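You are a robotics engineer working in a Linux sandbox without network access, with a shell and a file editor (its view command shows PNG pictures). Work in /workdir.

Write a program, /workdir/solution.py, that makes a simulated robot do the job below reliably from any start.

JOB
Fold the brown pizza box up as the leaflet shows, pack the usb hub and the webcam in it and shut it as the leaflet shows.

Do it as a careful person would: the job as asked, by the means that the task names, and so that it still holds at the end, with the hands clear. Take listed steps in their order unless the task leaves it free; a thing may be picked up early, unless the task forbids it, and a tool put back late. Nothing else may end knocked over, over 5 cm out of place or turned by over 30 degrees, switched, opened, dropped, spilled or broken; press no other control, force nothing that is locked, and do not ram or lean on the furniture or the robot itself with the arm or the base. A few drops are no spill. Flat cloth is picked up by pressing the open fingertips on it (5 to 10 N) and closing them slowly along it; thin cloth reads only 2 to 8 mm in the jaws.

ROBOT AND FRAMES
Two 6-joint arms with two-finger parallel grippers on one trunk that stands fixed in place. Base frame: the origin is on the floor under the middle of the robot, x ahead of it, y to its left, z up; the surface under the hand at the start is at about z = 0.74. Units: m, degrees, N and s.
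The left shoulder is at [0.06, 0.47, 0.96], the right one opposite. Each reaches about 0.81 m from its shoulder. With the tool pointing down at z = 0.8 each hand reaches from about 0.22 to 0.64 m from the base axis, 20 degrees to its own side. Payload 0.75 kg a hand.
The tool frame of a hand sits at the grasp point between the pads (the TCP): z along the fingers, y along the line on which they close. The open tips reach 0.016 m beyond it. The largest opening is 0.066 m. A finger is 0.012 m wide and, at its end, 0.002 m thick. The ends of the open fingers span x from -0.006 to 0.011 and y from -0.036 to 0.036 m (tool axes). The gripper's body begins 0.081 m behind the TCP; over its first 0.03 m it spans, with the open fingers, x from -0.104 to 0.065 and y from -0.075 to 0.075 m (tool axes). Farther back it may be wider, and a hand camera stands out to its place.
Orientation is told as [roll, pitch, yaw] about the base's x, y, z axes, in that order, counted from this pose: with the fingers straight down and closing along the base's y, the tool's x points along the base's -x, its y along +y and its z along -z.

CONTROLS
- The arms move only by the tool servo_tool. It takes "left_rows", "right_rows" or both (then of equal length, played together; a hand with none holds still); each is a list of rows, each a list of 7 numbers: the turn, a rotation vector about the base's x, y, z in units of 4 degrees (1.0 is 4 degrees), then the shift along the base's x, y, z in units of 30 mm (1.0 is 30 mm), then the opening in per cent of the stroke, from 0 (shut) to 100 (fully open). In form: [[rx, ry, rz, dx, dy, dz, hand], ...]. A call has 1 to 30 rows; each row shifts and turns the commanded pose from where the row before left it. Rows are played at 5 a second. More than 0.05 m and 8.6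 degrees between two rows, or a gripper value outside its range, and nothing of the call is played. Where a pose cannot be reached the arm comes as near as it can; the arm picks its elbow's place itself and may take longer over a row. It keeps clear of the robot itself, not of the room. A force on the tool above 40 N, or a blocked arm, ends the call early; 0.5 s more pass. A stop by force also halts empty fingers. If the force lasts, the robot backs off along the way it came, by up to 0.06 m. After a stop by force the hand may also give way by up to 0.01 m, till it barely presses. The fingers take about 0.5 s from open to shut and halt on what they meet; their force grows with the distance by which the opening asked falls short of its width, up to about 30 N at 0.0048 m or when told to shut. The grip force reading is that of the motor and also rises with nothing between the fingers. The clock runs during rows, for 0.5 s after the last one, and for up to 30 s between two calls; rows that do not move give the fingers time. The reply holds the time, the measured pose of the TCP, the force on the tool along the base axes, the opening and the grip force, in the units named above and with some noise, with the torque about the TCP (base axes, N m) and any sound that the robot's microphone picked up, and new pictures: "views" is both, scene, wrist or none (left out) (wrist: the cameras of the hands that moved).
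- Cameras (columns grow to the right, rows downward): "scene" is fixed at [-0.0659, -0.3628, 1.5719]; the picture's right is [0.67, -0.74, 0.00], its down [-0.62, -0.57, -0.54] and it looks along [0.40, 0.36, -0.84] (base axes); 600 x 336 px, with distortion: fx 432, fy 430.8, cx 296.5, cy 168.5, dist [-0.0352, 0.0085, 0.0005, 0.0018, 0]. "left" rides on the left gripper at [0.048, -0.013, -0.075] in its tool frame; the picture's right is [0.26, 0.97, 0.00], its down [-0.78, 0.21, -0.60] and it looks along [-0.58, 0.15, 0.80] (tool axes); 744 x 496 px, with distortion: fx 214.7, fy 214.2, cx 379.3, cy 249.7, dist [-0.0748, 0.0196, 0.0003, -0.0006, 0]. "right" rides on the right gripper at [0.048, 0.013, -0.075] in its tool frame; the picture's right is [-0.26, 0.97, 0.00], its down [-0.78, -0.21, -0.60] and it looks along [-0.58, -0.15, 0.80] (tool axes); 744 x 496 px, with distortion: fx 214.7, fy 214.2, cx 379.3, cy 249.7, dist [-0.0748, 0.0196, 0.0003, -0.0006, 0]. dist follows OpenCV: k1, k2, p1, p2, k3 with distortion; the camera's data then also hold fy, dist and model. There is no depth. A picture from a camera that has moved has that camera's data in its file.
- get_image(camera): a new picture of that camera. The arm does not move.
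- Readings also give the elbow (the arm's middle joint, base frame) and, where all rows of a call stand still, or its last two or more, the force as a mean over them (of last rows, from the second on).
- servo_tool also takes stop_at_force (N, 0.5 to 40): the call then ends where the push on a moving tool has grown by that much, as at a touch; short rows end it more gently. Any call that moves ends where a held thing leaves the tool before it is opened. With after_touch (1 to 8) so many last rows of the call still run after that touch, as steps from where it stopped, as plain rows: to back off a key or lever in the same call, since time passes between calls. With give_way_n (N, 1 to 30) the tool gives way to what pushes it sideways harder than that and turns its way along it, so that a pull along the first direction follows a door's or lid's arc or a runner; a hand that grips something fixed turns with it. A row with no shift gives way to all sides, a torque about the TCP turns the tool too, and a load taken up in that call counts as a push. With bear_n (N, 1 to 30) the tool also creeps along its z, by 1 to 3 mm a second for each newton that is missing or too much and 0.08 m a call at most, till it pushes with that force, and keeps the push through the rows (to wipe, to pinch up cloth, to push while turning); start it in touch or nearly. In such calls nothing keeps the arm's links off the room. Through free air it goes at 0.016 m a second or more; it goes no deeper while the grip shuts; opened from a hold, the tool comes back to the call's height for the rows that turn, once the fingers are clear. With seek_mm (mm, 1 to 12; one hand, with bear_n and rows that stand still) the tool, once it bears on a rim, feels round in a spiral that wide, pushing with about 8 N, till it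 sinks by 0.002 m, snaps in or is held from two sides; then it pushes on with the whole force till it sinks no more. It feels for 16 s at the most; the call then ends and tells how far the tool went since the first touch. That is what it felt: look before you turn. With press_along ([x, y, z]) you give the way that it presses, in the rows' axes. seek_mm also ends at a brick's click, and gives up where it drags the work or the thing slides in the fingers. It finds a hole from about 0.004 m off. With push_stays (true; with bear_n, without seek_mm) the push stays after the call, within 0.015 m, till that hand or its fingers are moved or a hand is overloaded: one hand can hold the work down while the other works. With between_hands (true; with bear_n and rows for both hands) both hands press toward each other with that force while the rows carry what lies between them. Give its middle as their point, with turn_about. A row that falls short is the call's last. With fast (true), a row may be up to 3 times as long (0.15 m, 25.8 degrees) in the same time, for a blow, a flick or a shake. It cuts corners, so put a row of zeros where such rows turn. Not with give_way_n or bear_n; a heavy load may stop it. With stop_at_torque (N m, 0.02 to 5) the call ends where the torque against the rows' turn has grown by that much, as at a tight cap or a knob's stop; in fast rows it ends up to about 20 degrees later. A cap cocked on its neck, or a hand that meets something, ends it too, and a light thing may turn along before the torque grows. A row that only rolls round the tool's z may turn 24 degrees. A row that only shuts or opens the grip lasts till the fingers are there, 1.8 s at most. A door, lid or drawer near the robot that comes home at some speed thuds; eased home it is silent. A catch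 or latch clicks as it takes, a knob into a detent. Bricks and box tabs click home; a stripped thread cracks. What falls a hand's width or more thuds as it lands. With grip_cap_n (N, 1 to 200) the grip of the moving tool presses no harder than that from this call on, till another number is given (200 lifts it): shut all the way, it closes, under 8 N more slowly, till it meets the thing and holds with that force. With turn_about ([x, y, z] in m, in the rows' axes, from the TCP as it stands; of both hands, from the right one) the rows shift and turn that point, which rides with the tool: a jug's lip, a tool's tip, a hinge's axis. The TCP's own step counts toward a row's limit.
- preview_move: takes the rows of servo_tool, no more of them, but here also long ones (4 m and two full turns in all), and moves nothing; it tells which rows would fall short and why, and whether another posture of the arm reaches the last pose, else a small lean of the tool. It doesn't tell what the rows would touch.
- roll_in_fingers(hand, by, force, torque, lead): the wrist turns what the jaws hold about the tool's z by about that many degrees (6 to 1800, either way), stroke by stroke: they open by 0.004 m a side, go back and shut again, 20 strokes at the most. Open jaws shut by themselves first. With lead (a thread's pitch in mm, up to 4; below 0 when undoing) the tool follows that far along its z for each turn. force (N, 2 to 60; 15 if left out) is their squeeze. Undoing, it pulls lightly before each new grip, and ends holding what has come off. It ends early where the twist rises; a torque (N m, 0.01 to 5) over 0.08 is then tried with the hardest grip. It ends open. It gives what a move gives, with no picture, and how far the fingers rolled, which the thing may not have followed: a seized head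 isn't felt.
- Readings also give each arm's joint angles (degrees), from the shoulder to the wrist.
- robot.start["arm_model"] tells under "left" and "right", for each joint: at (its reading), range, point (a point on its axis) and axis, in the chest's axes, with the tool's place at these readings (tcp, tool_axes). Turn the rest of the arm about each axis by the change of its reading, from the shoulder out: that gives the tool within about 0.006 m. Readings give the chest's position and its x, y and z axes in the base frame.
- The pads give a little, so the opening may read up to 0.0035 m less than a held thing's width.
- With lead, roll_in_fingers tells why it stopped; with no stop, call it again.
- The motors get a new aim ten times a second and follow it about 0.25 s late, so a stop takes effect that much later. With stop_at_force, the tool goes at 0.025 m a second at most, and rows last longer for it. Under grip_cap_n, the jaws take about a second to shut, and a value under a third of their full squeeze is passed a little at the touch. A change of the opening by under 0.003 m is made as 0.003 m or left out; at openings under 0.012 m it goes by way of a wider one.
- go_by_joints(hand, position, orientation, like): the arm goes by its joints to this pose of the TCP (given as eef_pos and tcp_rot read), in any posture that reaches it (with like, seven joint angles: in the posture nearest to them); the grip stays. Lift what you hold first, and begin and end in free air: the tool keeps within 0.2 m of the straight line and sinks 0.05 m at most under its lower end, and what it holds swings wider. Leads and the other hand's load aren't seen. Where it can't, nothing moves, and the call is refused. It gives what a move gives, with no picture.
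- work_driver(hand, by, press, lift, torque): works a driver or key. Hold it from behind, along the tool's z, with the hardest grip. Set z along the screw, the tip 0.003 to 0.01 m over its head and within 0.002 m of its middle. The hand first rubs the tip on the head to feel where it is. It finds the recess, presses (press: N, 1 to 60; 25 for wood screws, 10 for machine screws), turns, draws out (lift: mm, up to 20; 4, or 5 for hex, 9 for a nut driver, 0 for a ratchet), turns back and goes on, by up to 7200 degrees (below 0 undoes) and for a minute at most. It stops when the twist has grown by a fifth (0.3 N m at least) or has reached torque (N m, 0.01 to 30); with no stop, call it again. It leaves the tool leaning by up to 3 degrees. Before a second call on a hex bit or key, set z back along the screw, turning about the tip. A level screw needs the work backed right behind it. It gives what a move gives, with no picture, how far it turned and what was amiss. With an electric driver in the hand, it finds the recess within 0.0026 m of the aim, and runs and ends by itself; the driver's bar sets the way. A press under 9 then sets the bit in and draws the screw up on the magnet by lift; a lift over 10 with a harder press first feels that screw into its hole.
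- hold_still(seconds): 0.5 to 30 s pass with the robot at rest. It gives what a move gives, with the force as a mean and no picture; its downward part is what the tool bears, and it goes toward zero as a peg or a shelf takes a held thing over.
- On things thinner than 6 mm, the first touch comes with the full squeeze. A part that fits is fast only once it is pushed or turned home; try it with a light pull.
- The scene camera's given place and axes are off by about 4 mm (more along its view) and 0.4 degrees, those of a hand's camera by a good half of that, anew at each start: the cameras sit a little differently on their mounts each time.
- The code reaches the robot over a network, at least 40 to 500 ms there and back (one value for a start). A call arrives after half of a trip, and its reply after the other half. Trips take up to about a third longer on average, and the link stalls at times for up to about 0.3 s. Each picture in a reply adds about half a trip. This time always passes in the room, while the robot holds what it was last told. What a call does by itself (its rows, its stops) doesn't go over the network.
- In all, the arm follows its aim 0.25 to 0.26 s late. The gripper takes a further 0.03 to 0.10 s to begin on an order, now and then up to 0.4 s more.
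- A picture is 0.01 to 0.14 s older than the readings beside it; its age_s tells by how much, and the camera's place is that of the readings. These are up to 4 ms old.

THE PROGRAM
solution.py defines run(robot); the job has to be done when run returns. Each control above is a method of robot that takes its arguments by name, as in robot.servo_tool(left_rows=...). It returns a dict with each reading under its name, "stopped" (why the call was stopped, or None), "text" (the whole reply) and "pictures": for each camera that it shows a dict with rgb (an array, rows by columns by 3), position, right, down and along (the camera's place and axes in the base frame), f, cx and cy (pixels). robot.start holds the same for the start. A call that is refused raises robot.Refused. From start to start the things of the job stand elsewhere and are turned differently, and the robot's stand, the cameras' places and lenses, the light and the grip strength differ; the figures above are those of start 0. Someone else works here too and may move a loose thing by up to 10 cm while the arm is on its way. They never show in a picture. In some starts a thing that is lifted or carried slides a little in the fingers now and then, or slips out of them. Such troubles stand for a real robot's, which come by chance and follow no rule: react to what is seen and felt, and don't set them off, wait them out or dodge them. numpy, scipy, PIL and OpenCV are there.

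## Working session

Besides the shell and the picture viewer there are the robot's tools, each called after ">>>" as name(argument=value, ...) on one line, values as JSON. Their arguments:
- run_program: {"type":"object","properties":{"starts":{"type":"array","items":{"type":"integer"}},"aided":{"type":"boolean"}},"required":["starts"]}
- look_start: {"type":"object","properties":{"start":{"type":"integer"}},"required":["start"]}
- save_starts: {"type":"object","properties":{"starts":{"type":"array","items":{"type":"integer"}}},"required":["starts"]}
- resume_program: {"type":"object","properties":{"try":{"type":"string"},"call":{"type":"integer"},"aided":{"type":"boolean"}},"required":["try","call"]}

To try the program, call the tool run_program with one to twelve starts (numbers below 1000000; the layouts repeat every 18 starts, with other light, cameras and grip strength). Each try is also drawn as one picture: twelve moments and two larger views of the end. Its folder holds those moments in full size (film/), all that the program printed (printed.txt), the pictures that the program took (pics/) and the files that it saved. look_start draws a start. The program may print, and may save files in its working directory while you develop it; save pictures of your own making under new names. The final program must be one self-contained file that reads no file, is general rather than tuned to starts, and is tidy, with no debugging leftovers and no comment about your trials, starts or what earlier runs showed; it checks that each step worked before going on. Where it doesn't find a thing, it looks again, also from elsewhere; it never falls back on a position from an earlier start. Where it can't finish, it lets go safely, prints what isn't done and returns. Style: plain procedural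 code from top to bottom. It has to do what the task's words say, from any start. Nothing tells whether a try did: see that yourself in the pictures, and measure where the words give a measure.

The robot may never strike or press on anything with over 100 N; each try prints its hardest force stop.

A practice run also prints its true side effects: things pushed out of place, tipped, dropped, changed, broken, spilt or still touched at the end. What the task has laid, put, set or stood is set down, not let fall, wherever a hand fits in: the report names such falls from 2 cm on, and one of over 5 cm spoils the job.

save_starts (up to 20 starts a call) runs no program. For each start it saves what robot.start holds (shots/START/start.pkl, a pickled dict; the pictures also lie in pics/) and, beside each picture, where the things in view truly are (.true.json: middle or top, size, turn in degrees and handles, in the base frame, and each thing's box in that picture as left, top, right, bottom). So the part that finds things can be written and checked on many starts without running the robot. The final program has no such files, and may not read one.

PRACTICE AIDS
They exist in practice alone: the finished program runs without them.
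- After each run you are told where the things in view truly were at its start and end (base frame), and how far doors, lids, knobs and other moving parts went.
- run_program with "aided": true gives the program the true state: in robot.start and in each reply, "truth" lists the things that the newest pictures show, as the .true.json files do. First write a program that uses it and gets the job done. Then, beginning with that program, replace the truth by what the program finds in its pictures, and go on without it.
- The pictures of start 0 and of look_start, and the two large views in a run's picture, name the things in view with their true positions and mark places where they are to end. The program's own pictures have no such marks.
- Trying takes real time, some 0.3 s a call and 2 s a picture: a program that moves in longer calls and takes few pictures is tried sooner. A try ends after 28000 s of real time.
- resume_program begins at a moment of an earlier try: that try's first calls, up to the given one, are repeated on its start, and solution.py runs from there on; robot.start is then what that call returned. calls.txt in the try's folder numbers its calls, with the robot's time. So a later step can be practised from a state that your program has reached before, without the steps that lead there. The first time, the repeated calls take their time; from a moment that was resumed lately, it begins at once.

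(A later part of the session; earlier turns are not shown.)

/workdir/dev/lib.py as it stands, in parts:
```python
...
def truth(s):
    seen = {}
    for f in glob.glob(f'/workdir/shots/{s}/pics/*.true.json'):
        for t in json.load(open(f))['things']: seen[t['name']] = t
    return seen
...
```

```bash
cd /workdir/dev; cat model.py see.py
```

```text
import math
import re
import numpy as np
import cv2
from scipy.spatial.transform import Rotation as Rot

TABLE = 0.74
CARD = 0.003


def mirrored(half):
    return half + [(-x, y) for x, y in half[::-1]]


def make_panels():
    """Panel: parent, a point of its crease, the crease's axis and its outline, in mm on the flat blank."""
    panels = {'base': (None, (0, 0), (1, 0), mirrored([(81.5, -81.5), (81.5, 81.5)]))}
    panels['front'] = ('base', (0, -81.5), (-1, 0), mirrored([(82, -133.5), (82, -81.5)]))
    panels['top'] = ('front', (0, -132.6), (-1, 0), mirrored([(78.5, -139.3), (78.5, -133.5)]))
    panels['inner'] = ('top', (0, -139.3), (-1, 0),
                       mirrored([(27, -188), (28.5, -191), (60, -191), (61.5, -188), (75, -188), (78.5, -139.3)]))
    panels['back'] = ('base', (0, 81.5), (1, 0), mirrored([(82, 81.5), (82, 133.5)]))
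    panels['lid'] = ('back', (0, 132.6), (1, 0), mirrored([(77.3, 133.5), (77.3, 286.2)]))
    panels['flap'] = ('lid', (0, 286.2), (1, 0), mirrored([(72, 286.2), (60.5, 328.5)]))
    for tag, s in (('+', 1), ('-', -1)):
        def flip(points):
            return [(s * x, y) for x, y in points][::s]
        panels['side' + tag] = ('base', (81.5 * s, 0), (0, -s), flip([(81.5, -78.3), (132.5, -78.3), (132.5, 78.3), (81.5, 78.3)]))
        panels['fear' + tag] = ('side' + tag, (0, -78.1), (-1, 0),
                                flip([(84.7, -138.3), (120, -138.3), (130.5, -119), (130.5, -78.3), (84.7, -78.3)]))
        panels['bear' + tag] = ('side' + tag, (0, 78.1), (1, 0),
                                flip([(84.7, 78.3), (130.5, 78.3), (130.5, 117.5), (120.5, 136.5), (84.7, 136.5)]))
        panels['wing' + tag] = ('lid', (77 * s, 0), (0, -s),
                                flip([(77.3, 139.3), (80, 139.5), (94, 146), (107.5, 161), (120, 187), (120, 263.5), (77.3, 280)]))
    return panels


PANELS = make_panels()
NAMES = list(PANELS)
HINGES = NAMES[1:]
SLOTS = [[(x0, -77.6), (x0, -73), (x1, -73), (x1, -77.6)] for x0, x1 in ((26.3, 62.7), (-62.7, -26.3))]


def flat_labels():
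    """A map of the flat blank in half millimetres that holds each panel's index, else -1."""
    labels = np.full((1100, 600), -1, np.int32)
    shapes = [(i, PANELS[n][3]) for i, n in enumerate(NAMES)] + [(-1, s) for s in SLOTS]
    for i, outline in shapes:
        cv2.fillPoly(labels, [np.round((np.array(outline) + (150, 200)) * 2).astype(np.int32)], i)
    return labels


LABELS = flat_labels()


def label_at(xy):
    col = np.clip(np.round(xy[..., 0] * 2000 + 300), 0, 599).astype(int)
    row = np.clip(np.round(xy[..., 1] * 2000 + 400), 0, 1099).astype(int)
    return LABELS[row, col]


def edge_samples(step=5.0):
    """Points along all outlines: panel, place, direction, and the panel across the crease (or -1)."""
    rows = []
    shapes = [(i, PANELS[n][3]) for i, n in enumerate(NAMES)] + [(0, s if s[0][0] < s[2][0] else s[::-1]) for s in SLOTS]
    for i, outline in shapes:
        for a, b in zip(np.array(outline, float), np.roll(np.array(outline, float), -1, 0)):
            length = np.linalg.norm(b - a)
            if length < 8:
                continue
            n = max(1, int((length - 4) / step))
            for t in 2 + (np.arange(n) + 0.5) / n * (length - 4):
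                rows.append([i, *(a + (b - a) * t / length) / 1000, *(b - a) / length])
    rows = np.array(rows)
    panel, place, along = rows[:, 0].astype(int), rows[:, 1:3], rows[:, 3:5]
    across = label_at(place + 0.001 * np.c_[along[:, 1], -along[:, 0]])
    joined = [k >= 0 and (PANELS[NAMES[k]][0] == NAMES[i] or PANELS[NAMES[i]][0] == NAMES[k]) for i, k in zip(panel, across)]
    return panel, place, along, np.where(joined, across, -1)


E_PANEL, E_PLACE, E_ALONG, E_ACROSS = edge_samples()


def turn(axis, degrees):
    axis = np.asarray(axis, float)
    return Rot.from_rotvec(axis / np.linalg.norm(axis) * math.radians(degrees)).as_matrix()


def panel_frames(box, angles):
    """For each panel the turn and shift that take its flat mid-plane to its place in the base frame."""
    frames = {'base': (turn((0, 0, 1), box[2]), np.array([box[0], box[1], TABLE + CARD / 2]))}
    for name in HINGES:
        parent, point, axis, _ = PANELS[name]
        R, p = frames[parent]
        fold = turn((*axis, 0), angles[name])
        point = np.array([*point, 0]) / 1000
        frames[name] = (R @ fold, p + R @ (point - fold @ point))
    return np.array([frames[n][0] for n in NAMES]), np.array([frames[n][1] for n in NAMES])


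def cast(frames, origin, rays):
    """The first panel that each ray meets, and after how many ray lengths."""
    Rs, ps = frames
    o = np.einsum('kji,kj->ki', Rs, origin - ps)
    d = np.einsum('kji,nj->kni', Rs, rays)
    t = -o[:, 2:3] / np.where(np.abs(d[..., 2]) < 1e-9, 1e-9, d[..., 2])
    hit = (label_at(o[:, None, :2] + t[..., None] * d[..., :2]) == np.arange(len(Rs))[:, None]) & (t > 0)
    t = np.where(hit, t, np.inf)
    return np.where(hit.any(0), t.argmin(0), -1), t.min(0)


def project(cam, points):
    d = np.asarray(points, float) - cam['position']
    z = d @ cam['along']
    x, y = d @ cam['right'] / np.maximum(z, 1e-4), d @ cam['down'] / np.maximum(z, 1e-4)
    k1, k2, p1, p2, k3 = cam['dist']
    r2 = np.minimum(x * x + y * y, 9)
    s = 1 + r2 * (k1 + r2 * (k2 + r2 * k3))
    u = x * s + 2 * p1 * x * y + p2 * (r2 + 2 * x * x)
    v = y * s + 2 * p2 * x * y + p1 * (r2 + 2 * y * y)
    uv = np.stack([cam['f'] * u + cam['cx'], cam['fy'] * v + cam['cy']], -1)
    return np.where(((z < 0.005) | (r2 >= 9))[..., None], -1e4, uv)


def rays_of(cam, uv):
    K = np.array([[cam['f'], 0, cam['cx']], [0, cam['fy'], cam['cy']], [0, 0, 1.0]])
    xy = cv2.undistortPointsIter(np.asarray(uv, float).reshape(-1, 1, 2), K, np.asarray(cam['dist'], float), None, None,
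                                 (cv2.TERM_CRITERIA_COUNT, 12, 0)).reshape(-1, 2)
    return xy[:, :1] * cam['right'] + xy[:, 1:] * cam['down'] + cam['along']


HANDS = ('left', 'right')
BOX, FOLDS = slice(0, 3), slice(3, 17)
ERRORS = {'left': slice(17, 41), 'right': slice(41, 65), 'scene': slice(65, 71)}
# A hand's errors: joint zeros, turn and shift of the shoulder, of the camera on its mount, and a local rest.
HAND_SPREAD = np.array([0.02, 0.03, 0.03, 0.04, 0.04, 0.04] + [0.012] * 3 + [0.006] * 3
                       + [0.004] * 3 + [0.002] * 3 + [0.003] * 3 + [0.0007] * 3)
SPREAD = np.r_[np.zeros(17), HAND_SPREAD, HAND_SPREAD, [0.007] * 3, [0.004] * 3]


class World:
    """One estimate with its covariance: the box's x, y and yaw, its folds, and the errors of arms and cameras."""
    x = np.zeros(len(SPREAD))
    cov = np.diag(SPREAD ** 2)
    white = {}


def doubt(index, spread, value=None):
    """Forgets what is known of some entries, but for a value and its spread."""
    index = np.arange(len(World.x))[index]
    World.cov[index, :] = 0
    World.cov[:, index] = 0
    World.cov[index, index] = np.square(spread)
    if value is not None:
        World.x[index] = value


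def loosen(index, spread):
    index = np.arange(len(World.x))[index]
    World.cov[index, index] += np.square(spread)


def slot(hinge):
    return FOLDS.start + HINGES.index(hinge)


def fold(hinge):
    return World.x[slot(hinge)]


def frames_now(**folds):
    return panel_frames(World.x[BOX], dict(zip(HINGES, World.x[FOLDS]), **folds))


def true_tool(hand, q):
    """Where the TCP truly is at these joint readings, the tool's axes and the Jacobian."""
    arm, e = Robot.arms[hand], World.x[ERRORS[hand]]
    p, R, J, _ = arm.forward(q + e[:6])
    stand = from_rotvec(e[6:9])
    return arm.points[1] + stand @ (p - arm.points[1]) + e[9:12] + e[21:24], from_rotvec(e[18:21]) @ stand @ R, J


def descends(name, hinge):
    return name == hinge or (name != 'base' and descends(PANELS[name][0], hinge))


CARRIES = np.array([[descends(n, h) for h in HINGES] for n in NAMES])


def learn_white(name, cam):
    """The colour of the table in this camera, from the commonest bright tint on the table's plane."""
    h, w = cam['rgb'].shape[:2]
    v, u = np.mgrid[2:h:5, 2:w:5].reshape(2, -1)
    rays = rays_of(cam, np.c_[u, v])
    spot = cam['position'] + rays * ((TABLE - cam['position'][2]) / np.minimum(rays[:, 2:], -1e-3))
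    colour = cv2.blur(cam['rgb'], (5, 5))[v, u].astype(float) + 1
    keep = (spot[:, 0] > 0.15) & (spot[:, 0] < 0.65) & (np.abs(spot[:, 1] - 0.1) < 0.5)
    colour = colour[keep]
    colour = colour[colour[:, 2] >= np.percentile(colour[:, 2], 85)]
    World.white[name] = np.median(colour / colour[:, 1:2], 0)


def prepare(name, reply):
    """A camera's picture in a reply, with maps of how brown and how light each pixel is."""
    cam = reply['pictures'][name]
    rgb = cv2.GaussianBlur(cam['rgb'].astype(np.float32), (0, 0), 0.8) / World.white[name].astype(np.float32)
    view = dict(cam, name=name, balanced=rgb, tint=rgb[..., 0] - rgb[..., 2], light=rgb.mean(2))
    if name in HANDS:
        p, R = read_pose(name, reply)
        view['q'] = read_joints(name, reply)
        view['mount'] = R.T @ np.array([cam['position'] - p, cam['right'], cam['down'], cam['along']]).T
    return view


def cardness(tint, light):
    """+1 on card, -1 on bright grey, 0 where it is too dark to tell."""
    return np.clip((tint / (light + 2) - 0.2) / 0.12, -1, 1) * np.clip((light - 38) / 14, 0, 1)


def sample(image, uv):
    flat = uv.reshape(-1, uv.shape[-2], 2).astype(np.float32)
    out = cv2.remap(image, flat[..., 0], flat[..., 1], cv2.INTER_LINEAR, borderMode=cv2.BORDER_CONSTANT, borderValue=0)
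    return out.reshape(uv.shape[:-1] + image.shape[2:])


def true_camera(view):
    """The camera as estimated; 'levers' tells how each of its errors turns and shifts it."""
    e = World.x[ERRORS[view['name']]]
    if view['name'] == 'scene':
        place, axes = view['position'] + e[3:], from_rotvec(e[:3]) @ np.array([view['right'], view['down'], view['along']]).T
        levers = np.eye(6)
    else:
        p, R, J = true_tool(view['name'], view['q'])
        place, axes = p + R @ (view['mount'][:, 0] + e[15:18]), R @ from_rotvec(e[12:15]) @ view['mount'][:, 1:]
        eye, none = np.eye(3), np.zeros((3, 3))
        shoulder = Robot.arms[view['name']].points[1]
        levers = np.block([[J[3:], eye, none, R, none, eye, none],
                           [J[:3] + np.cross(J[3:].T, place - p).T, np.cross(eye, place - shoulder).T, eye, none, R,
                            np.cross(eye, place - p).T, eye]])
    return dict(view, position=place, right=axes[:, 0], down=axes[:, 1], along=axes[:, 2], levers=levers)


def table_map(view, image, height=TABLE, step=0.004):
    """An image laid onto a level plane; rows run along x from 0, columns along y from -0.5."""
    x, y = np.mgrid[0:0.8:step, -0.5:0.75:step]
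    return sample(image, project(true_camera(view), np.stack([x, y, np.full_like(x, height)], -1)))


def find_blank(views):
    """Slides and turns the blank's outline over the brown on the table; gives the share that fits."""
    step, half = 0.004, 90
    seen = np.clip(sum(table_map(v, cardness(v['tint'], v['light']), TABLE + CARD) for v in views), -1, 1)
    seen = cv2.copyMakeBorder(seen, half, half, half, half, cv2.BORDER_CONSTANT, value=0)
    grid = np.moveaxis(np.mgrid[-half:half + 1, -half:half + 1], 0, -1) * step
    best = (-1, None)
    for yaw in range(-180, 180, 3):
        inside = (label_at(grid @ turn((0, 0, 1), yaw)[:2, :2]) >= 0).astype(np.float32)
        shape = 2 * inside - cv2.dilate(inside, np.ones((9, 9)))
        score = cv2.matchTemplate(seen, shape, cv2.TM_CCORR) / np.abs(shape).sum()
        i, j = np.unravel_index(score.argmax(), score.shape)
        if score[i, j] > best[0]:
            best = (score[i, j], np.array([i * step, j * step - 0.5, yaw]))
    doubt(BOX, (0.012, 0.012, 3), best[1])
    return best[0]


def visible_edges(cam, frames):
    """The model's edge points that this camera sees: panel, place, pixel, outward normal and kind.

    Kind 0 stands against something else than card, 1 against card, and 2 is a crease that is nearly flat."""
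    Rs, ps = frames
    R, eye = Rs[E_PANEL], cam['position']
    mid = ps[E_PANEL] + np.einsum('nij,nj->ni', R[:, :, :2], E_PLACE)
    along = np.einsum('nij,nj->ni', R[:, :, :2], E_ALONG)
    face = R[:, :, 2] * np.sign(np.einsum('ni,ni->n', R[:, :, 2], eye - mid))[:, None]
    out = np.cross(along, R[:, :, 2])
    sight = (eye - mid) / np.linalg.norm(eye - mid, axis=1)[:, None]
    crease = E_ACROSS >= 0
    shows_cut = (np.einsum('ni,ni->n', out, sight) > 0) & ~crease
    point = mid + face * np.where(shows_cut, -CARD / 2, CARD / 2)[:, None]
    uv = project(cam, point)
    tangent = project(cam, point + 0.001 * along) - uv
    size = np.linalg.norm(tangent, axis=1)
    normal = np.c_[tangent[:, 1], -tangent[:, 0]] / np.maximum(size, 1e-6)[:, None]
    normal *= np.sign(np.einsum('ni,ni->n', normal, project(cam, point + 0.001 * out) - uv) + 1e-12)[:, None]
    h, w = cam['rgb'].shape[:2]
    ok = (uv[:, 0] > 4) & (uv[:, 0] < w - 5) & (uv[:, 1] > 4) & (uv[:, 1] < h - 5) & (size > 0.15)
    index = np.flatnonzero(ok)
    if len(index) == 0:
        return index, point[index], uv[index], normal[index], index
    first, reach = cast(frames, eye, mid[index] - 0.0015 * out[index] - eye)
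    shown = (first == E_PANEL[index]) | ((1 - reach) * np.linalg.norm(mid[index] - eye, axis=1) < 0.0025)
    beyond, _ = cast(frames, eye, rays_of(cam, uv[index] + 3 * normal[index]))
    bend = np.einsum('ni,ni->n', R[index, :, 2], Rs[E_ACROSS[index], :, 2])
    kind = np.where(beyond < 0, 0, np.where(crease[index] & (bend > 0.95), 2, 1))
    twice = crease[index] & (beyond == E_ACROSS[index]) & (E_ACROSS[index] > E_PANEL[index])
    keep = shown & ~twice
    index = index[keep]
    return E_PANEL[index], point[index], uv[index], normal[index], kind[keep]


def edge_strength(view, uv, normal, kind, reach):
    """How much the picture looks like each edge, at each whole pixel along its normal."""
    offsets = np.arange(-reach - 4, reach + 5)
    tangent = np.c_[-normal[:, 1], normal[:, 0]]
    spots = uv[:, None, None] + normal[:, None, None] * offsets[:, None] + tangent[:, None, None] * np.array([-2, 0, 2])[:, None, None]
    tint, light = sample(view['tint'], spots).mean(1), sample(view['light'], spots).mean(1)
    n = 2 * reach + 1

    def at(a, shift):
        return a[:, 4 + shift:4 + shift + n]
    card = cardness(tint, light)
    inner, outer = (at(card, -3) + at(card, -4)) / 2, np.minimum(at(card, 2), np.minimum(at(card, 3), at(card, 4)))
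    against_table = (at(tint, -1) - at(tint, 1)) / (0.2 * at(light, -3) + 4) * np.clip(inner * 2, 0, 1) * np.clip(-outer * 2, 0, 1)
    both = np.clip(2 * np.minimum(at(card, -3), at(card, 3)), 0, 1)
    against_card = np.abs(at(light, -1) - at(light, 1)) / (0.1 * at(light, 0) + 3) * both
    line = (np.minimum(at(light, -4), at(light, 4)) - at(light, 0)) / (0.08 * at(light, 0) + 2) * both
    return np.choose(kind[:, None], [against_table, against_card, line])


def match_edges(cam, frames, reach):
    """For each visible edge point, how far along its normal the picture has that edge, and how surely."""
    panel, point, uv, normal, kind = visible_edges(cam, frames)
    if len(panel) == 0:
        return panel, point, uv, normal, np.zeros(0), np.zeros(0)
    strength = edge_strength(cam, uv, normal, kind, reach + 1)
    offsets = np.arange(-reach, reach + 1)
    peaks = (strength[:, 1:-1] >= strength[:, :-2]) & (strength[:, 1:-1] >= strength[:, 2:])
    best = (np.minimum(strength[:, 1:-1], 1) * peaks * (1 - 0.5 * np.abs(offsets) / reach)).argmax(1)
    rows = np.arange(len(best))
    a, b, c = strength[rows, best], strength[rows, best + 1], strength[rows, best + 2]
    offset = offsets[best] + np.clip(0.5 * (a - c) / np.minimum(a - 2 * b + c, -1e-6), -0.5, 0.5)
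    sure = np.clip((b - 0.25) / 0.4, 0, 1) * peaks[rows, best] * np.choose(kind, [1.0, 0.5 * (reach <= 8), 0.3 * (reach <= 4)])
    return panel, point, uv, normal, offset, sure


def hinge_lines(frames):
    Rs, ps = frames
    axes = np.array([Rs[NAMES.index(h)] @ (*PANELS[h][2], 0) for h in HINGES])
    points = np.array([ps[NAMES.index(h)] + Rs[NAMES.index(h)] @ (*PANELS[h][1], 0) / 1000 for h in HINGES])
    return axes, points


def fit(views, reaches=(16, 10, 6, 4, 3, 3)):
    """Updates the estimate till the model's edges lie on those of the pictures.

    Gives how many edge points agree at the end, and how many were in sight."""
    prior, size = World.x.copy(), len(World.x)
    for reach in reaches:
        frames = frames_now()
        axes, pivots = hinge_lines(frames)
        blocks = []
        for view in views:
            cam = true_camera(view)
            panel, point, uv, normal, offset, sure = match_edges(cam, frames, reach)
            pull = np.stack([np.einsum('ni,ni->n', project(cam, point + 1e-4 * e) - uv, normal) / 1e-4 for e in np.eye(3)], 1)
            J = np.zeros((len(panel), size))
            J[:, :2] = pull[:, :2]
            J[:, 2] = np.radians(np.cross(point - (*World.x[:2], 0), pull)[:, 2])
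            J[:, FOLDS] = np.radians(np.einsum('nhi,hi->nh', np.cross(point[:, None] - pivots, pull[:, None]), axes)) * CARRIES[panel]
            J[:, ERRORS[view['name']]] = -np.c_[np.cross(point - cam['position'], pull), pull] @ cam['levers']
            blocks.append((J, offset, sure))
        J, offset, sure = (np.concatenate(b) for b in zip(*blocks))
        miss = offset
        offset = offset + J @ (World.x - prior)
        for scale in (reach, reach / 2, reach / 4, max(reach / 6, 0.8)):
            weight = sure / (1 + (miss / scale) ** 2) ** 2 / (1 + reach / 3) ** 2
            cov = np.linalg.solve(np.eye(size) + World.cov @ (J.T @ (J * weight[:, None])), World.cov)
            change = cov @ (J.T @ (weight * offset))
            miss = offset - J @ change
        World.x = prior + change
    World.cov = (cov + cov.T) / 2
    return float(np.sum(sure * (np.abs(miss) < 1.5))), len(sure)


FINGER_OUTLINE = np.array([(-12.57, 2.87, -19), (-0.79, -0.23, 15.52), (9.0, 0.2, 16.56), (16.27, 15.09, -19)]) / 1000


def seat_camera(view, opening):
    """Finds how a hand's camera sits on its mount from the outline of the open fingers in its picture."""
    shares = (np.linspace(0.05, 0.9, 12), np.linspace(0.25, 0.75, 5), np.linspace(0.1, 0.95, 12))
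    half = np.array([(a + (b - a) * t + (0, opening / 2, 0), (b - a) / np.linalg.norm(b - a))
                     for a, b, ts in zip(FINGER_OUTLINE, FINGER_OUTLINE[1:], shares) for t in ts])
    points, along = np.r_[half, half * (1, -1, 1)].transpose(1, 0, 2)
    middles = np.sign(points) * (0, opening / 2 + 0.003, 0) + (0.004, 0, 0)
    spread, e = HAND_SPREAD[12:18], np.zeros(6)

    def pixels(e, points):
        right, down, ahead = (from_rotvec(e[:3]) @ view['mount'][:, 1:]).T
        return project(dict(view, position=view['mount'][:, 0] + e[3:], right=right, down=down, along=ahead), points)
    for reach in (14, 10, 6, 4, 3, 3):
        uv = pixels(e, points)
        normal = (pixels(e, points + 0.001 * along) - uv)[:, ::-1] * (1, -1)
        normal *= (np.sign(np.sum((uv - pixels(e, middles)) * normal, 1)) / np.linalg.norm(normal, axis=1))[:, None]
        offsets = np.arange(-reach, reach + 0.1, 0.25)
        light = sample(view['light'], uv[:, None] + normal[:, None] * offsets[:, None])
        rise = light[:, 4:] - light[:, :-4]
        J = np.stack([np.sum((pixels(e + 1e-5 * k, points) - uv) * normal, 1) / 1e-5 for k in np.eye(6)], 1)
        miss = offsets[2:-2][rise.argmax(1)]
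        offset, sure = miss + J @ e, np.clip((rise.max(1) - 4) / 8, 0, 1)
        for scale in (reach, reach / 2, max(reach / 4, 0.7)):
            weight = sure / (1 + (miss / scale) ** 2) ** 2
            cov = np.linalg.inv(np.diag(spread ** -2.0) + J.T @ (J * weight[:, None]))
            e = cov @ (J.T @ (weight * offset))
            miss = offset - J @ e
    if np.sum(sure * (np.abs(miss) < 1)) > 0.4 * len(points):
        index = np.arange(12, 18) + ERRORS[view['name']].start
        World.x[index], World.cov[np.ix_(index, index)] = e, cov
```

```bash
cd /workdir/dev; cat dbg.py dry.py tmp.py build.sh; cat arm.py
```

```text
import pickle
LOG = []


def overlay(view, scale=1.5, gain=1.4):
    im = cv2.resize(np.clip(view['rgb'][:, :, ::-1] * gain, 0, 255).astype(np.uint8), None, fx=scale, fy=scale, interpolation=cv2.INTER_CUBIC)
    panel, point, uv, normal, offset, sure = match_edges(true_camera(view), frames_now(), 3)
    for p, o, s in zip(uv, offset, sure):
        col = (0, 255, 0) if s > 0.1 and abs(o) < 1.5 else (0, 0, 255)
        cv2.circle(im, tuple(np.round(((p + 0.5) * scale - 0.5) * 4).astype(int)), 4, col, -1, shift=2)
    return im


def in_box(p):
    return box_axes().T @ (p - at(0, 0, 0)) * 1000


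class Dbg:
    calls = 0
    looks = 0
    quiet = False


def fmt(a, d=1):
    return '(' + ' '.join('%.*f' % (d, v) for v in a) + ')'


def true_folds(reply):
    out = {}
    names = {'front wall': 'front', 'wall top': 'top', 'inner wall': 'inner', 'back wall': 'back', 'lid': 'lid', 'lid flap': 'flap',
             'right side': 'side+', 'left side': 'side-', 'right front ear': 'fear+', 'left front ear': 'fear-',
             'right back ear': 'bear+', 'left back ear': 'bear-', 'right lid wing': 'wing+', 'left lid wing': 'wing-'}
    t = reply.get('truth') or []
    for thing in (t['things'] if isinstance(t, dict) else t):
        n = thing['name'][16:]
        if thing['name'].startswith('brown pizza box') and n in names:
            out[names[n]] = thing['now']
        if thing['name'] == 'brown pizza box':
            out['box'] = (*thing['centre'], thing['yaw'], thing['tilt'])
    return out


def trace(paths, call):
    r = Robot.reply
    Dbg.calls += 1
    entry = dict(kind='move', call=Dbg.n, reply={k: v for k, v in r.items() if k != 'pictures'}, x=World.x.copy(), hands={})
    for h in paths:
        entry['hands'][h] = dict(aim=Robot.aim[h], command=Robot.command[h], way=Robot.way[h], bias=Robot.bias[h], force=paths[h][-1][1], q=read_joints(h, r))
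        if not Dbg.quiet:
            extra = [l for l in r['text'].split('\n') if not l.startswith(('left', 'right', 'chest', 'clock', 'truth', 'pictures'))]
            print('#%d %.0fs %s %s miss %s w %.0f %s' % (Dbg.n, r['clock'], h[0], fmt(in_box(tip_now(h)[0]), 0), fmt(in_box(tip_now(h)[0]) - in_box(aimed_tip(h)[0]), 0),
                  r[h + '_gripper_width'] * 1000, ' '.join(l for l in extra if not l.startswith('stops so far'))[:200]))
    for l in r['text'].split('\n'):
        if 'sound' in l or 'click' in l or 'thud' in l: print('   #%d' % Dbg.n, l[:150])
    LOG.append(entry)


def shown(views, result):
    Dbg.looks += 1
    for v in views:
        cv2.imwrite('v%03d_%s.jpg' % (Dbg.looks, v['name']), overlay(v))
    LOG.append(dict(kind='look', call=Dbg.n, n=Dbg.looks, x=World.x.copy(), cov=World.cov.copy(), truth=Dbg.truth,
                    views=[{k: w for k, w in v.items() if k not in ('balanced', 'tint', 'light')} for v in views]))
    t = Dbg.truth
    print('  #%d look %d %s %d/%d' % (Dbg.n, Dbg.looks, ''.join(v['name'][0] for v in views), *result), 'box', fmt(World.x[:3] * (1000, 1000, 1), 0),
          'T', fmt(np.array(t['box']) * (1000, 1000, 1000, 1, 1), 0) if 'box' in t and (np.hypot(*(World.x[:2] - t['box'][:2])) > 0.005 or t['box'][4] > 1) else '',
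          ' '.join('%s %.0f%s' % (h, t.get(h, fold(h)), '' if abs(t.get(h, 999) - fold(h)) < 3 else '?' if h not in t else '(est %.0f)' % fold(h)) for h in HINGES if abs(fold(h)) > 1.5 or abs(t.get(h, 0)) > 1.5))


def dump(**more):
    pickle.dump(dict(first={k: Dbg.start[k] for k in ('arm_model', 'chest position', 'chest axes')}, start={}, log=LOG, white=World.white, **more), open('log.pkl', 'wb'))


class Counted:
    """Counts the calls as calls.txt does, and keeps the newest truth."""
    def __init__(self, robot, n=0):
        self.robot, self.start, self.Refused = robot, robot.start, robot.Refused
        Dbg.n, Dbg.truth = n, true_folds(robot.start)

    def __getattr__(self, name):
        def call(**kw):
            r = getattr(self.robot, name)(**kw)
            Dbg.n += 1
            if r.get('pictures'):
                Dbg.truth = true_folds(r)
            return r
        return call


def checkpoint(name, quiet=False, **more):
    state = dict(n=Dbg.n, looks=Dbg.looks, world={k: v for k, v in vars(World).items() if not k.startswith('__')},
                 robot={k: v for k, v in vars(Robot).items() if not k.startswith('__') and k not in ('link', 'reply', 'arms')},
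                 reply={k: v for k, v in Robot.reply.items() if k != 'pictures'},
                 start={k: Dbg.start[k] for k in ('arm_model', 'chest position', 'chest axes')}, more=more)
    pickle.dump(state, open('cp_%s.pkl' % name, 'wb'))
    if not quiet: print('== checkpoint %s at call %d' % (name, Dbg.n))


def restore(robot, blob):
    import base64
    state = pickle.loads(base64.b64decode(blob))
    for k, v in state['world'].items():
        setattr(World, k, v)
    for k, v in state['robot'].items():
        setattr(Robot, k, v)
    Dbg.start, Dbg.looks = state['start'], state['looks']
    Robot.arms = {h: Arm(state['start'], h) for h in HANDS}
    Robot.link = Counted(robot, state['n'])
    Robot.reply = dict(state['reply'], **{k: v for k, v in robot.start.items() if k != 'pictures'})
    return state['more']
"""Kinematic dry run: reach and clearances."""
from lib import *
from scipy.spatial import cKDTree
import sys
def box_pts(x0,x1,y0,y1,z0,z1,step=8):
    g=np.stack(np.meshgrid(*[np.linspace(a,b,max(2,int((b-a)/step)+2)) for a,b in((x0,x1),(y0,y1),(z0,z1))],indexing='ij'),-1)
    m=np.ones(g.shape[:3],bool); m[1:-1,1:-1,1:-1]=False; return g[m]
BODY=np.vstack([box_pts(-20,20,-72,72,-97,-77),box_pts(-40,10,-17,17,-132,-97),box_pts(-118,-40,-22,22,-136,-95),box_pts(40,65,-26,26,-91,-69),box_pts(-25,25,-25,25,-225,-132)])
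def finger_pts(w):
    out=[]
    for z in np.r_[16:-53:-3]:
        d=16-z; x0,x1=-0.8-0.36*d,9+(0.21*d if d<35 else 7.3+0.38*(d-35)); y0,y1=0.08*d,1+0.42*d if d<60 else 26
        out+= [(x,y,z) for x in np.linspace(x0,x1,4) for y in (y0,y1)]
    out=np.vstack([out,box_pts(-20,20,0,24,-77,-55)]); out[:,1]+=w/2
    return np.vstack([out,out*(1,-1,1)])
def cloud(hand,q,grip):
    p,R,_=true_tool(hand,q); pts=Robot.arms[hand].forward(q)[3]
    f=p+finger_pts(grip*0.66)/1000@R.T; b=p+BODY/1000@R.T
    arm=np.vstack([pts[2]+(pts[4]-pts[2])*t+0.028*np.r_[np.eye(3),-np.eye(3)] for t in np.linspace(0,1,14)])
    return f,b,arm
GRID=[np.array([(x,y,0) for x in np.arange(-135,135,4) for y in np.arange(-192,330,4)])/1000][0]; GL=label_at(GRID[:,:2])
def box_cloud():
    Rs,ps=frames_now(); k=GL>=0
    return np.einsum('nij,nj->ni',Rs[GL[k]],GRID[k])+ps[GL[k]],GL[k]
class Dry:
    worst={}; verbose=False; q={}; leaf=0.505; trail=[]
def note(key,val,extra=''):
    if val<Dry.worst.get(key,(9,))[0]: Dry.worst[key]=(val,extra)
def play(hand,path,views=None,**opt):
    paths={hand:path}
    n=max(len(p) for p in paths.values()); bc,bl=box_cloud(); tree=cKDTree(bc)
    for i in range(n):
        for h,p in paths.items():
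            q,force,grip=p[min(i,len(p)-1)]; Robot.aim[h],Robot.force[h],Robot.grip[h]=q,force,grip
        C={h:cloud(h,Robot.aim[h],Robot.grip[h]) for h in HANDS}
        AL,AR=np.vstack(C['left']),np.vstack(C['right']); dd,ii=cKDTree(AL).query(AR); note('hands',dd.min(),'at'+fmt(in_box(AR[dd.argmin()]),0)+' '+list(paths)[0][0]+fmt(in_box(aimed_tip(list(paths)[0])[0]),0))
        for h in paths:
            f,b,a=C[h]; al=np.vstack(C[h]); q=Robot.aim[h]; tp=fmt(in_box(aimed_tip(h)[0]),0)
            note('table',np.vstack([b,a])[:,2].min()-TABLE,h[0]+tp)
            note('platform',np.maximum(al[:,0]-0.177,al[:,2]-0.835).min(),h[0]+tp)
            k=(al[:,2]<1.02)&(al[:,1]>-0.22)&(al[:,1]<0.48)
            if k.any(): note('leaflet',((Dry.leaf+(al[k,2]-TABLE)*0.727-al[k,0])*0.81).min(),h[0]+tp)
            dd,ii=tree.query(np.vstack([b,a])); note('body-box',dd.min(),h[0]+tp+NAMES[bl[ii[dd.argmin()]]])
            note('bend',q[4]*180/math.pi/1000,h[0]+tp); note('elbow',q[2]*180/math.pi/1000,h[0]+tp)
            note('limit',np.minimum(q-Robot.arms[h].limits[:,0],Robot.arms[h].limits[:,1]-q).min()*180/math.pi/1000,h[0]+tp+fmt(np.degrees(q),0))
            if Dry.verbose and i==n-1: print('   ',h,tp,fmt(np.degrees(q),0))
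    Dry.trail.append({h:(Robot.aim[h],Robot.grip[h]) for h in HANDS}|{'x':World.x.copy()})
    for h in HANDS: Robot.reply[h+'_gripper_width']=Robot.grip[h]*0.00066
    Robot.reply['clock']=Robot.reply.get('clock',0)+n*0.2+0.7; Dbg.n+=1+n//30
def read_joints(hand,reply): return Robot.aim.get(hand,np.radians(reply[hand+'_joint angles'])[JOINTS])
def checkpoint(name,**more):
    print('%-8s'%name,' '.join('%s %.0f%s'%(k,v*1000,' ['+e+']' if v<{'bend':0.015,'elbow':0.02,'limit':0.005}.get(k,0.012) else '') for k,(v,e) in Dry.worst.items()),'calls',Dbg.n); Dry.worst={}
def peek(*a,**folds):
    for k,v in folds.items(): World.x[slot(k)]=v
def look(*a,**k): return []
def dry_start(s=12,box=None):
    Robot.aim.clear(); d=offline(s); Robot.reply=dict(d); Dbg.n=0; Dry.worst={}; Dry.trail=[]; Dbg.dry=True
    b=truth(s)['brown pizza box']; World.x[:3]=box if box is not None else (*b['centre'][:2],b['yaw'])
def draw(states,name='/workdir/my/a.png',k=1100):
    rows=[]
    for st in states:
        World.x=st['x']; bc,bl=box_cloud(); C={h:np.vstack(cloud(h,*st[h])) for h in HANDS}; row=[]
        for ax,ay,oy in(((0,-1,0),(1,0,0),0.5),((0,-1,0),(0,0,1),0.88),((1,0,0),(0,0,1),0.88)):
            im=np.full((400,560,3),255,np.uint8)
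            for P,col in((bc,(60,120,190)),(C['left'],(200,0,0)),(C['right'],(0,130,0))):
                Q=(P-at(0,40,0))@box_axes(); u=(280+Q@ax*k).astype(int); v=(400*oy-Q@ay*k).astype(int); ok=(u>0)&(u<559)&(v>0)&(v<399); im[v[ok],u[ok]]=col; im[v[ok]+1,u[ok]]=col
            cv2.rectangle(im,(0,0),(559,399),(0,0,0)); row.append(im)
        rows.append(np.hstack(row))
    cv2.imwrite(name,np.vstack(rows))
import lib
for _k in ('play','read_joints','checkpoint','peek','look'): setattr(lib,_k,globals()[_k])
def use(*files):
    for f in files: exec(compile(open('/workdir/dev/'+f).read(),f,'exec'),lib.__dict__)
    for _k in ('play','read_joints','checkpoint','peek','look'): setattr(lib,_k,globals()[_k])
lib.tip_now=lib.aimed_tip; lib.told=lambda *a:None; lib.begin=lambda r:None
from dry import *
import sys, base64
use('steps.py','t9.py')
class L:
    def hold_still(self, seconds): return Robot.reply
st=pickle.load(open('/workdir/'+sys.argv[1],'rb'))
dry_start(12,st['world']['x'][:3]); Robot.link=L(); Robot.arms={h: Arm(st['start'], h) for h in HANDS}
World.x=st['world']['x'].copy()
for k,v in st['robot'].items(): setattr(Robot,k,v)
lib.press_for=lambda h,f:f*0.7
import io,contextlib
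o=io.StringIO()
with contextlib.redirect_stdout(o):
    try: lib.rest(None)
    except Trouble as e: print('TROUBLE',e); import traceback; print(traceback.format_exc()[-700:])
print('\n'.join(l for l in o.getvalue().split('\n') if not l.startswith('     ')))
#!/bin/bash
# build.sh files...   (CP=runs/x/cp_name.pkl embeds a checkpoint)
cd /workdir/dev; cat model.py arm.py see.py move.py "$@" > ../solution.py
if [ -n "$CP" ]; then python3 -c "
import base64,pickle,sys
b=open('/workdir/$CP','rb').read(); open('/workdir/solution.py','a').write('\nBLOB = %r\n' % base64.b64encode(b).decode()); print('resume at call', pickle.loads(b)['n'])"
else echo "BLOB = None" >> ../solution.py; fi
python3 -c "import ast;ast.parse(open('/workdir/solution.py').read())"

DOWN = np.diag([-1.0, 1.0, -1.0])
JOINTS = [0, 1, 3, 4, 5, 6]


def from_angles(roll, pitch, yaw):
    return Rot.from_euler('xyz', [roll, pitch, yaw], degrees=True).as_matrix() @ DOWN


def rotvec(R):
    return Rot.from_matrix(R).as_rotvec()


def from_rotvec(v):
    return Rot.from_rotvec(v).as_matrix()


def spin(axis, radians):
    x, y, z = axis
    K = np.array([[0, -z, y], [z, 0, -x], [-y, x, 0]])
    return np.eye(3) + math.sin(radians) * K + (1 - math.cos(radians)) * K @ K


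class Arm:
    """The chain of one arm in the base frame; joint angles are in radians."""

    def __init__(self, start, hand):
        model, chest = start['arm_model'][hand], np.array(start['chest position'])
        axes = np.array(start['chest axes'], float)
        self.zero = np.radians(model['at'])[JOINTS]
        self.limits = np.radians(model['range'])[JOINTS]
        self.points = np.array(model['point'])[JOINTS] @ axes + chest
        self.axes = np.array(model['axis'])[JOINTS] @ axes
        self.axes /= np.linalg.norm(self.axes, axis=1)[:, None]
        self.tcp = np.array(model['tcp']) @ axes + chest
        self.tool = Rot.from_matrix((np.array(model['tool_axes']) @ axes).T).as_matrix()

    def forward(self, q):
        """The TCP, the tool's axes, the Jacobian and the joints' places."""
        R, p, axes, points = np.eye(3), np.zeros(3), [], []
        for axis, point, angle in zip(self.axes, self.points, q - self.zero):
            axes.append(R @ axis)
            points.append(p + R @ point)
            R = R @ spin(axis, angle)
            p = points[-1] - R @ point
        tcp = p + R @ self.tcp
        axes, points = np.array(axes), np.array(points)
        return tcp, R @ self.tool, np.r_[np.cross(axes, tcp - points).T, axes.T], points

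    def solve(self, p, R, q):
        """Joint angles near q for this pose, and how far (m) they miss it."""
        for _ in range(40):
            at, axes, J, _ = self.forward(q)
            miss = np.r_[p - at, 0.2 * rotvec(R @ axes.T)]
            if np.linalg.norm(miss) < 5e-5:
                break
            J = J * np.array([1, 1, 1, 0.2, 0.2, 0.2])[:, None]
            step = np.linalg.solve(J.T @ J + 1e-5 * np.eye(6), J.T @ miss)
            q = np.clip(q + step * min(1, 0.4 / np.abs(step).max()), self.limits[:, 0], self.limits[:, 1])
        return q, np.linalg.norm(miss)
```

```bash
cd /workdir/dev; cat lib.py; cat lay.py | head -30; python3 - <<'E'
from lib import *
for s in range(18):
    t=truth(s)
    print(s, ' | '.join('%s (%.2f %.2f %.0f) %s'%(k[:8],*v['centre'][:2],v.get('yaw',0),np.round(v['size'],2).tolist() if s<2 else '') for k,v in t.items() if not k.startswith('brown pizza box')and 'centre' in v))
E
```

```text
import os
_d = os.path.dirname(os.path.abspath(__file__))
for _f in ('model.py', 'arm.py', 'see.py', 'move.py', 'dbg.py'):
    exec(compile(open(os.path.join(_d, _f)).read(), _f, 'exec'))
import json, glob, pickle, time
from vis import load
np.set_printoptions(suppress=True, linewidth=200)
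def truth(s):
    seen = {}
    for f in glob.glob(f'/workdir/shots/{s}/pics/*.true.json'):
        for t in json.load(open(f))['things']: seen[t['name']] = t
    return seen
class Fake:
    def __init__(self, start): self.start = start
def offline(s):
    d = pickle.load(open(f'/workdir/shots/{s}/start.pkl', 'rb')); connect(Fake(d))
    World.x = np.zeros(len(SPREAD)); World.cov = np.diag(SPREAD ** 2)
    for c in ('scene', 'left', 'right'): learn_white(c, d['pictures'][c])
    return d
from lib import *
def rect(c,s,yaw):
    R=turn((0,0,1),yaw)[:2,:2]; return np.array(c[:2])+(np.array([[1,1],[1,-1],[-1,-1],[-1,1]])*np.array(s[:2])/2)@R.T
ims=[]
for s in range(18):
    T=truth(s); im=np.full((330,480,3),255,np.uint8); k=430
    def px(p): p=np.atleast_2d(p); return np.c_[(0.62-p[:,1])*k,(0.78-p[:,0])*k].astype(np.int32)
    b=T['brown pizza box']; R=turn((0,0,1),b['yaw'])[:2,:2]
    for n in NAMES: cv2.polylines(im,[px(np.array(PANELS[n][3])/1000@R.T+b['centre'][:2])],True,(40,90,160))
    for n,t in T.items():
        if 'pizza' in n or 'centre' not in t or 'size' not in t: continue
        col={'usb hub':(160,160,0),'webcam':(0,0,0),'leaflet':(0,160,0)}.get(n,(0,0,255))
        cv2.polylines(im,[px(rect(t['centre'],t['size'],t['yaw']))],True,col,2 if n in('usb hub','webcam') else 1)
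    for sh in (0.47,-0.47): cv2.circle(im,tuple(px(np.array([0.06,sh]))[0]),int(0.6*k),(200,200,200))
    cv2.line(im,tuple(px(np.array([0.177,0.7]))[0]),tuple(px(np.array([0.177,-0.7]))[0]),(100,100,100))
    cv2.line(im,tuple(px(np.array([0,0]))[0]),tuple(px(np.array([0.8,0]))[0]),(220,220,220))
    cv2.putText(im,str(s),(5,20),0,0.7,(0,0,0),2); cv2.rectangle(im,(0,0),(479,329),(0,0,0)); ims.append(im)
ims+=[ims[0]*0]*2
cv2.imwrite('/workdir/my/a.png',np.vstack([np.hstack(ims[i:i+4]) for i in range(0,20,4)]))
0 usb hub (0.32 -0.26 147) [0.09, 0.03, 0.02] | webcam (0.36 -0.19 -3) [0.07, 0.03, 0.02] | hard dis (0.41 -0.39 -90) [0.01, 0.1, 0.07] | memory m (0.29 -0.39 -90) [0.0, 0.07, 0.03] | slotted  (0.34 -0.37 -90) [0.09, 0.26, 0.03] | wireless (0.23 -0.37 -90) [0.03, 0.0, 0.03]
1 usb hub (0.42 -0.12 -62) [0.09, 0.03, 0.02] | webcam (0.34 -0.11 -91) [0.07, 0.03, 0.02]
2 usb hub (0.49 -0.13 148)  | webcam (0.32 -0.10 -5)  | memory m (0.39 -0.34 -90)  | wireless (0.33 -0.32 -90) 
3 usb hub (0.44 -0.16 149)  | webcam (0.24 -0.11 78) 
4 usb hub (0.55 -0.23 70)  | webcam (0.44 -0.23 26)  | memory m (0.39 -0.39 -90)  | wireless (0.33 -0.37 -90)  | hard dis (0.51 -0.35 -90)  | slotted  (0.44 -0.37 -90) 
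5 usb hub (0.50 -0.04 -140)  | webcam (0.29 -0.05 -152)  | memory m (0.39 -0.29 -90)  | wireless (0.33 -0.27 -90)  | hard dis (0.51 -0.25 -90) 
6 usb hub (0.45 -0.24 4)  | webcam (0.29 -0.17 -172)  | hard dis (0.41 -0.39 -90)  | memory m (0.29 -0.35 -90)  | leaflet (0.62 0.04 -88) 
7 usb hub (0.27 -0.12 -162)  | webcam (0.39 -0.09 -155)  | memory m (0.34 -0.34 -90)  | hard dis (0.46 -0.30 -90)  | wireless (0.28 -0.32 -90)  | slotted  (0.39 -0.32 -90) 
8 usb hub (0.50 -0.22 -167)  | webcam (0.33 -0.21 -74)  | wireless (0.38 -0.32 -90)  | memory m (0.44 -0.34 -90) 
9 usb hub (0.60 -0.24 -11)  | webcam (0.38 -0.26 84)  | memory m (0.44 -0.39 -90)  | wireless (0.38 -0.37 -90)  | hard dis (0.56 -0.39 -90)  | slotted  (0.49 -0.37 -90) 
10 usb hub (0.46 -0.24 -176)  | webcam (0.34 -0.18 90)  | hard dis (0.41 -0.39 -90)  | memory m (0.29 -0.39 -90)  | slotted  (0.34 -0.37 -90) 
11 usb hub (0.37 -0.26 -6)  | webcam (0.54 -0.18 93)  | memory m (0.39 -0.39 -90)  | hard dis (0.51 -0.39 -90)  | wireless (0.33 -0.37 -90)  | slotted  (0.44 -0.37 -90) 
12 usb hub (0.35 -0.29 -26)  | webcam (0.29 -0.18 -42)  | hard dis (0.41 -0.40 -90)  | leaflet (0.62 0.01 -89) 
13 usb hub (0.55 -0.16 32)  | webcam (0.41 -0.14 -159)  | hard dis (0.46 -0.39 -90)  | memory m (0.34 -0.35 -90)  | wireless (0.28 -0.37 -90) 
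14 usb hub (0.57 -0.23 -82)  | webcam (0.34 -0.22 72)  | hard dis (0.51 -0.39 -90)  | memory m (0.39 -0.39 -90)  | slotted  (0.44 -0.37 -90)  | wireless (0.33 -0.37 -90) 
15 usb hub (0.57 -0.16 179)  | webcam (0.47 -0.07 -55)  | leaflet (0.66 0.17 -100) 
16 usb hub (0.32 -0.11 130)  | webcam (0.44 -0.08 -71)  | memory m (0.34 -0.25 -90)  | hard dis (0.46 -0.25 -90)  | wireless (0.28 -0.27 -90)  | leaflet (0.66 0.26 -90) 
17 usb hub (0.47 -0.06 -67)  | webcam (0.29 -0.14 91) 
```

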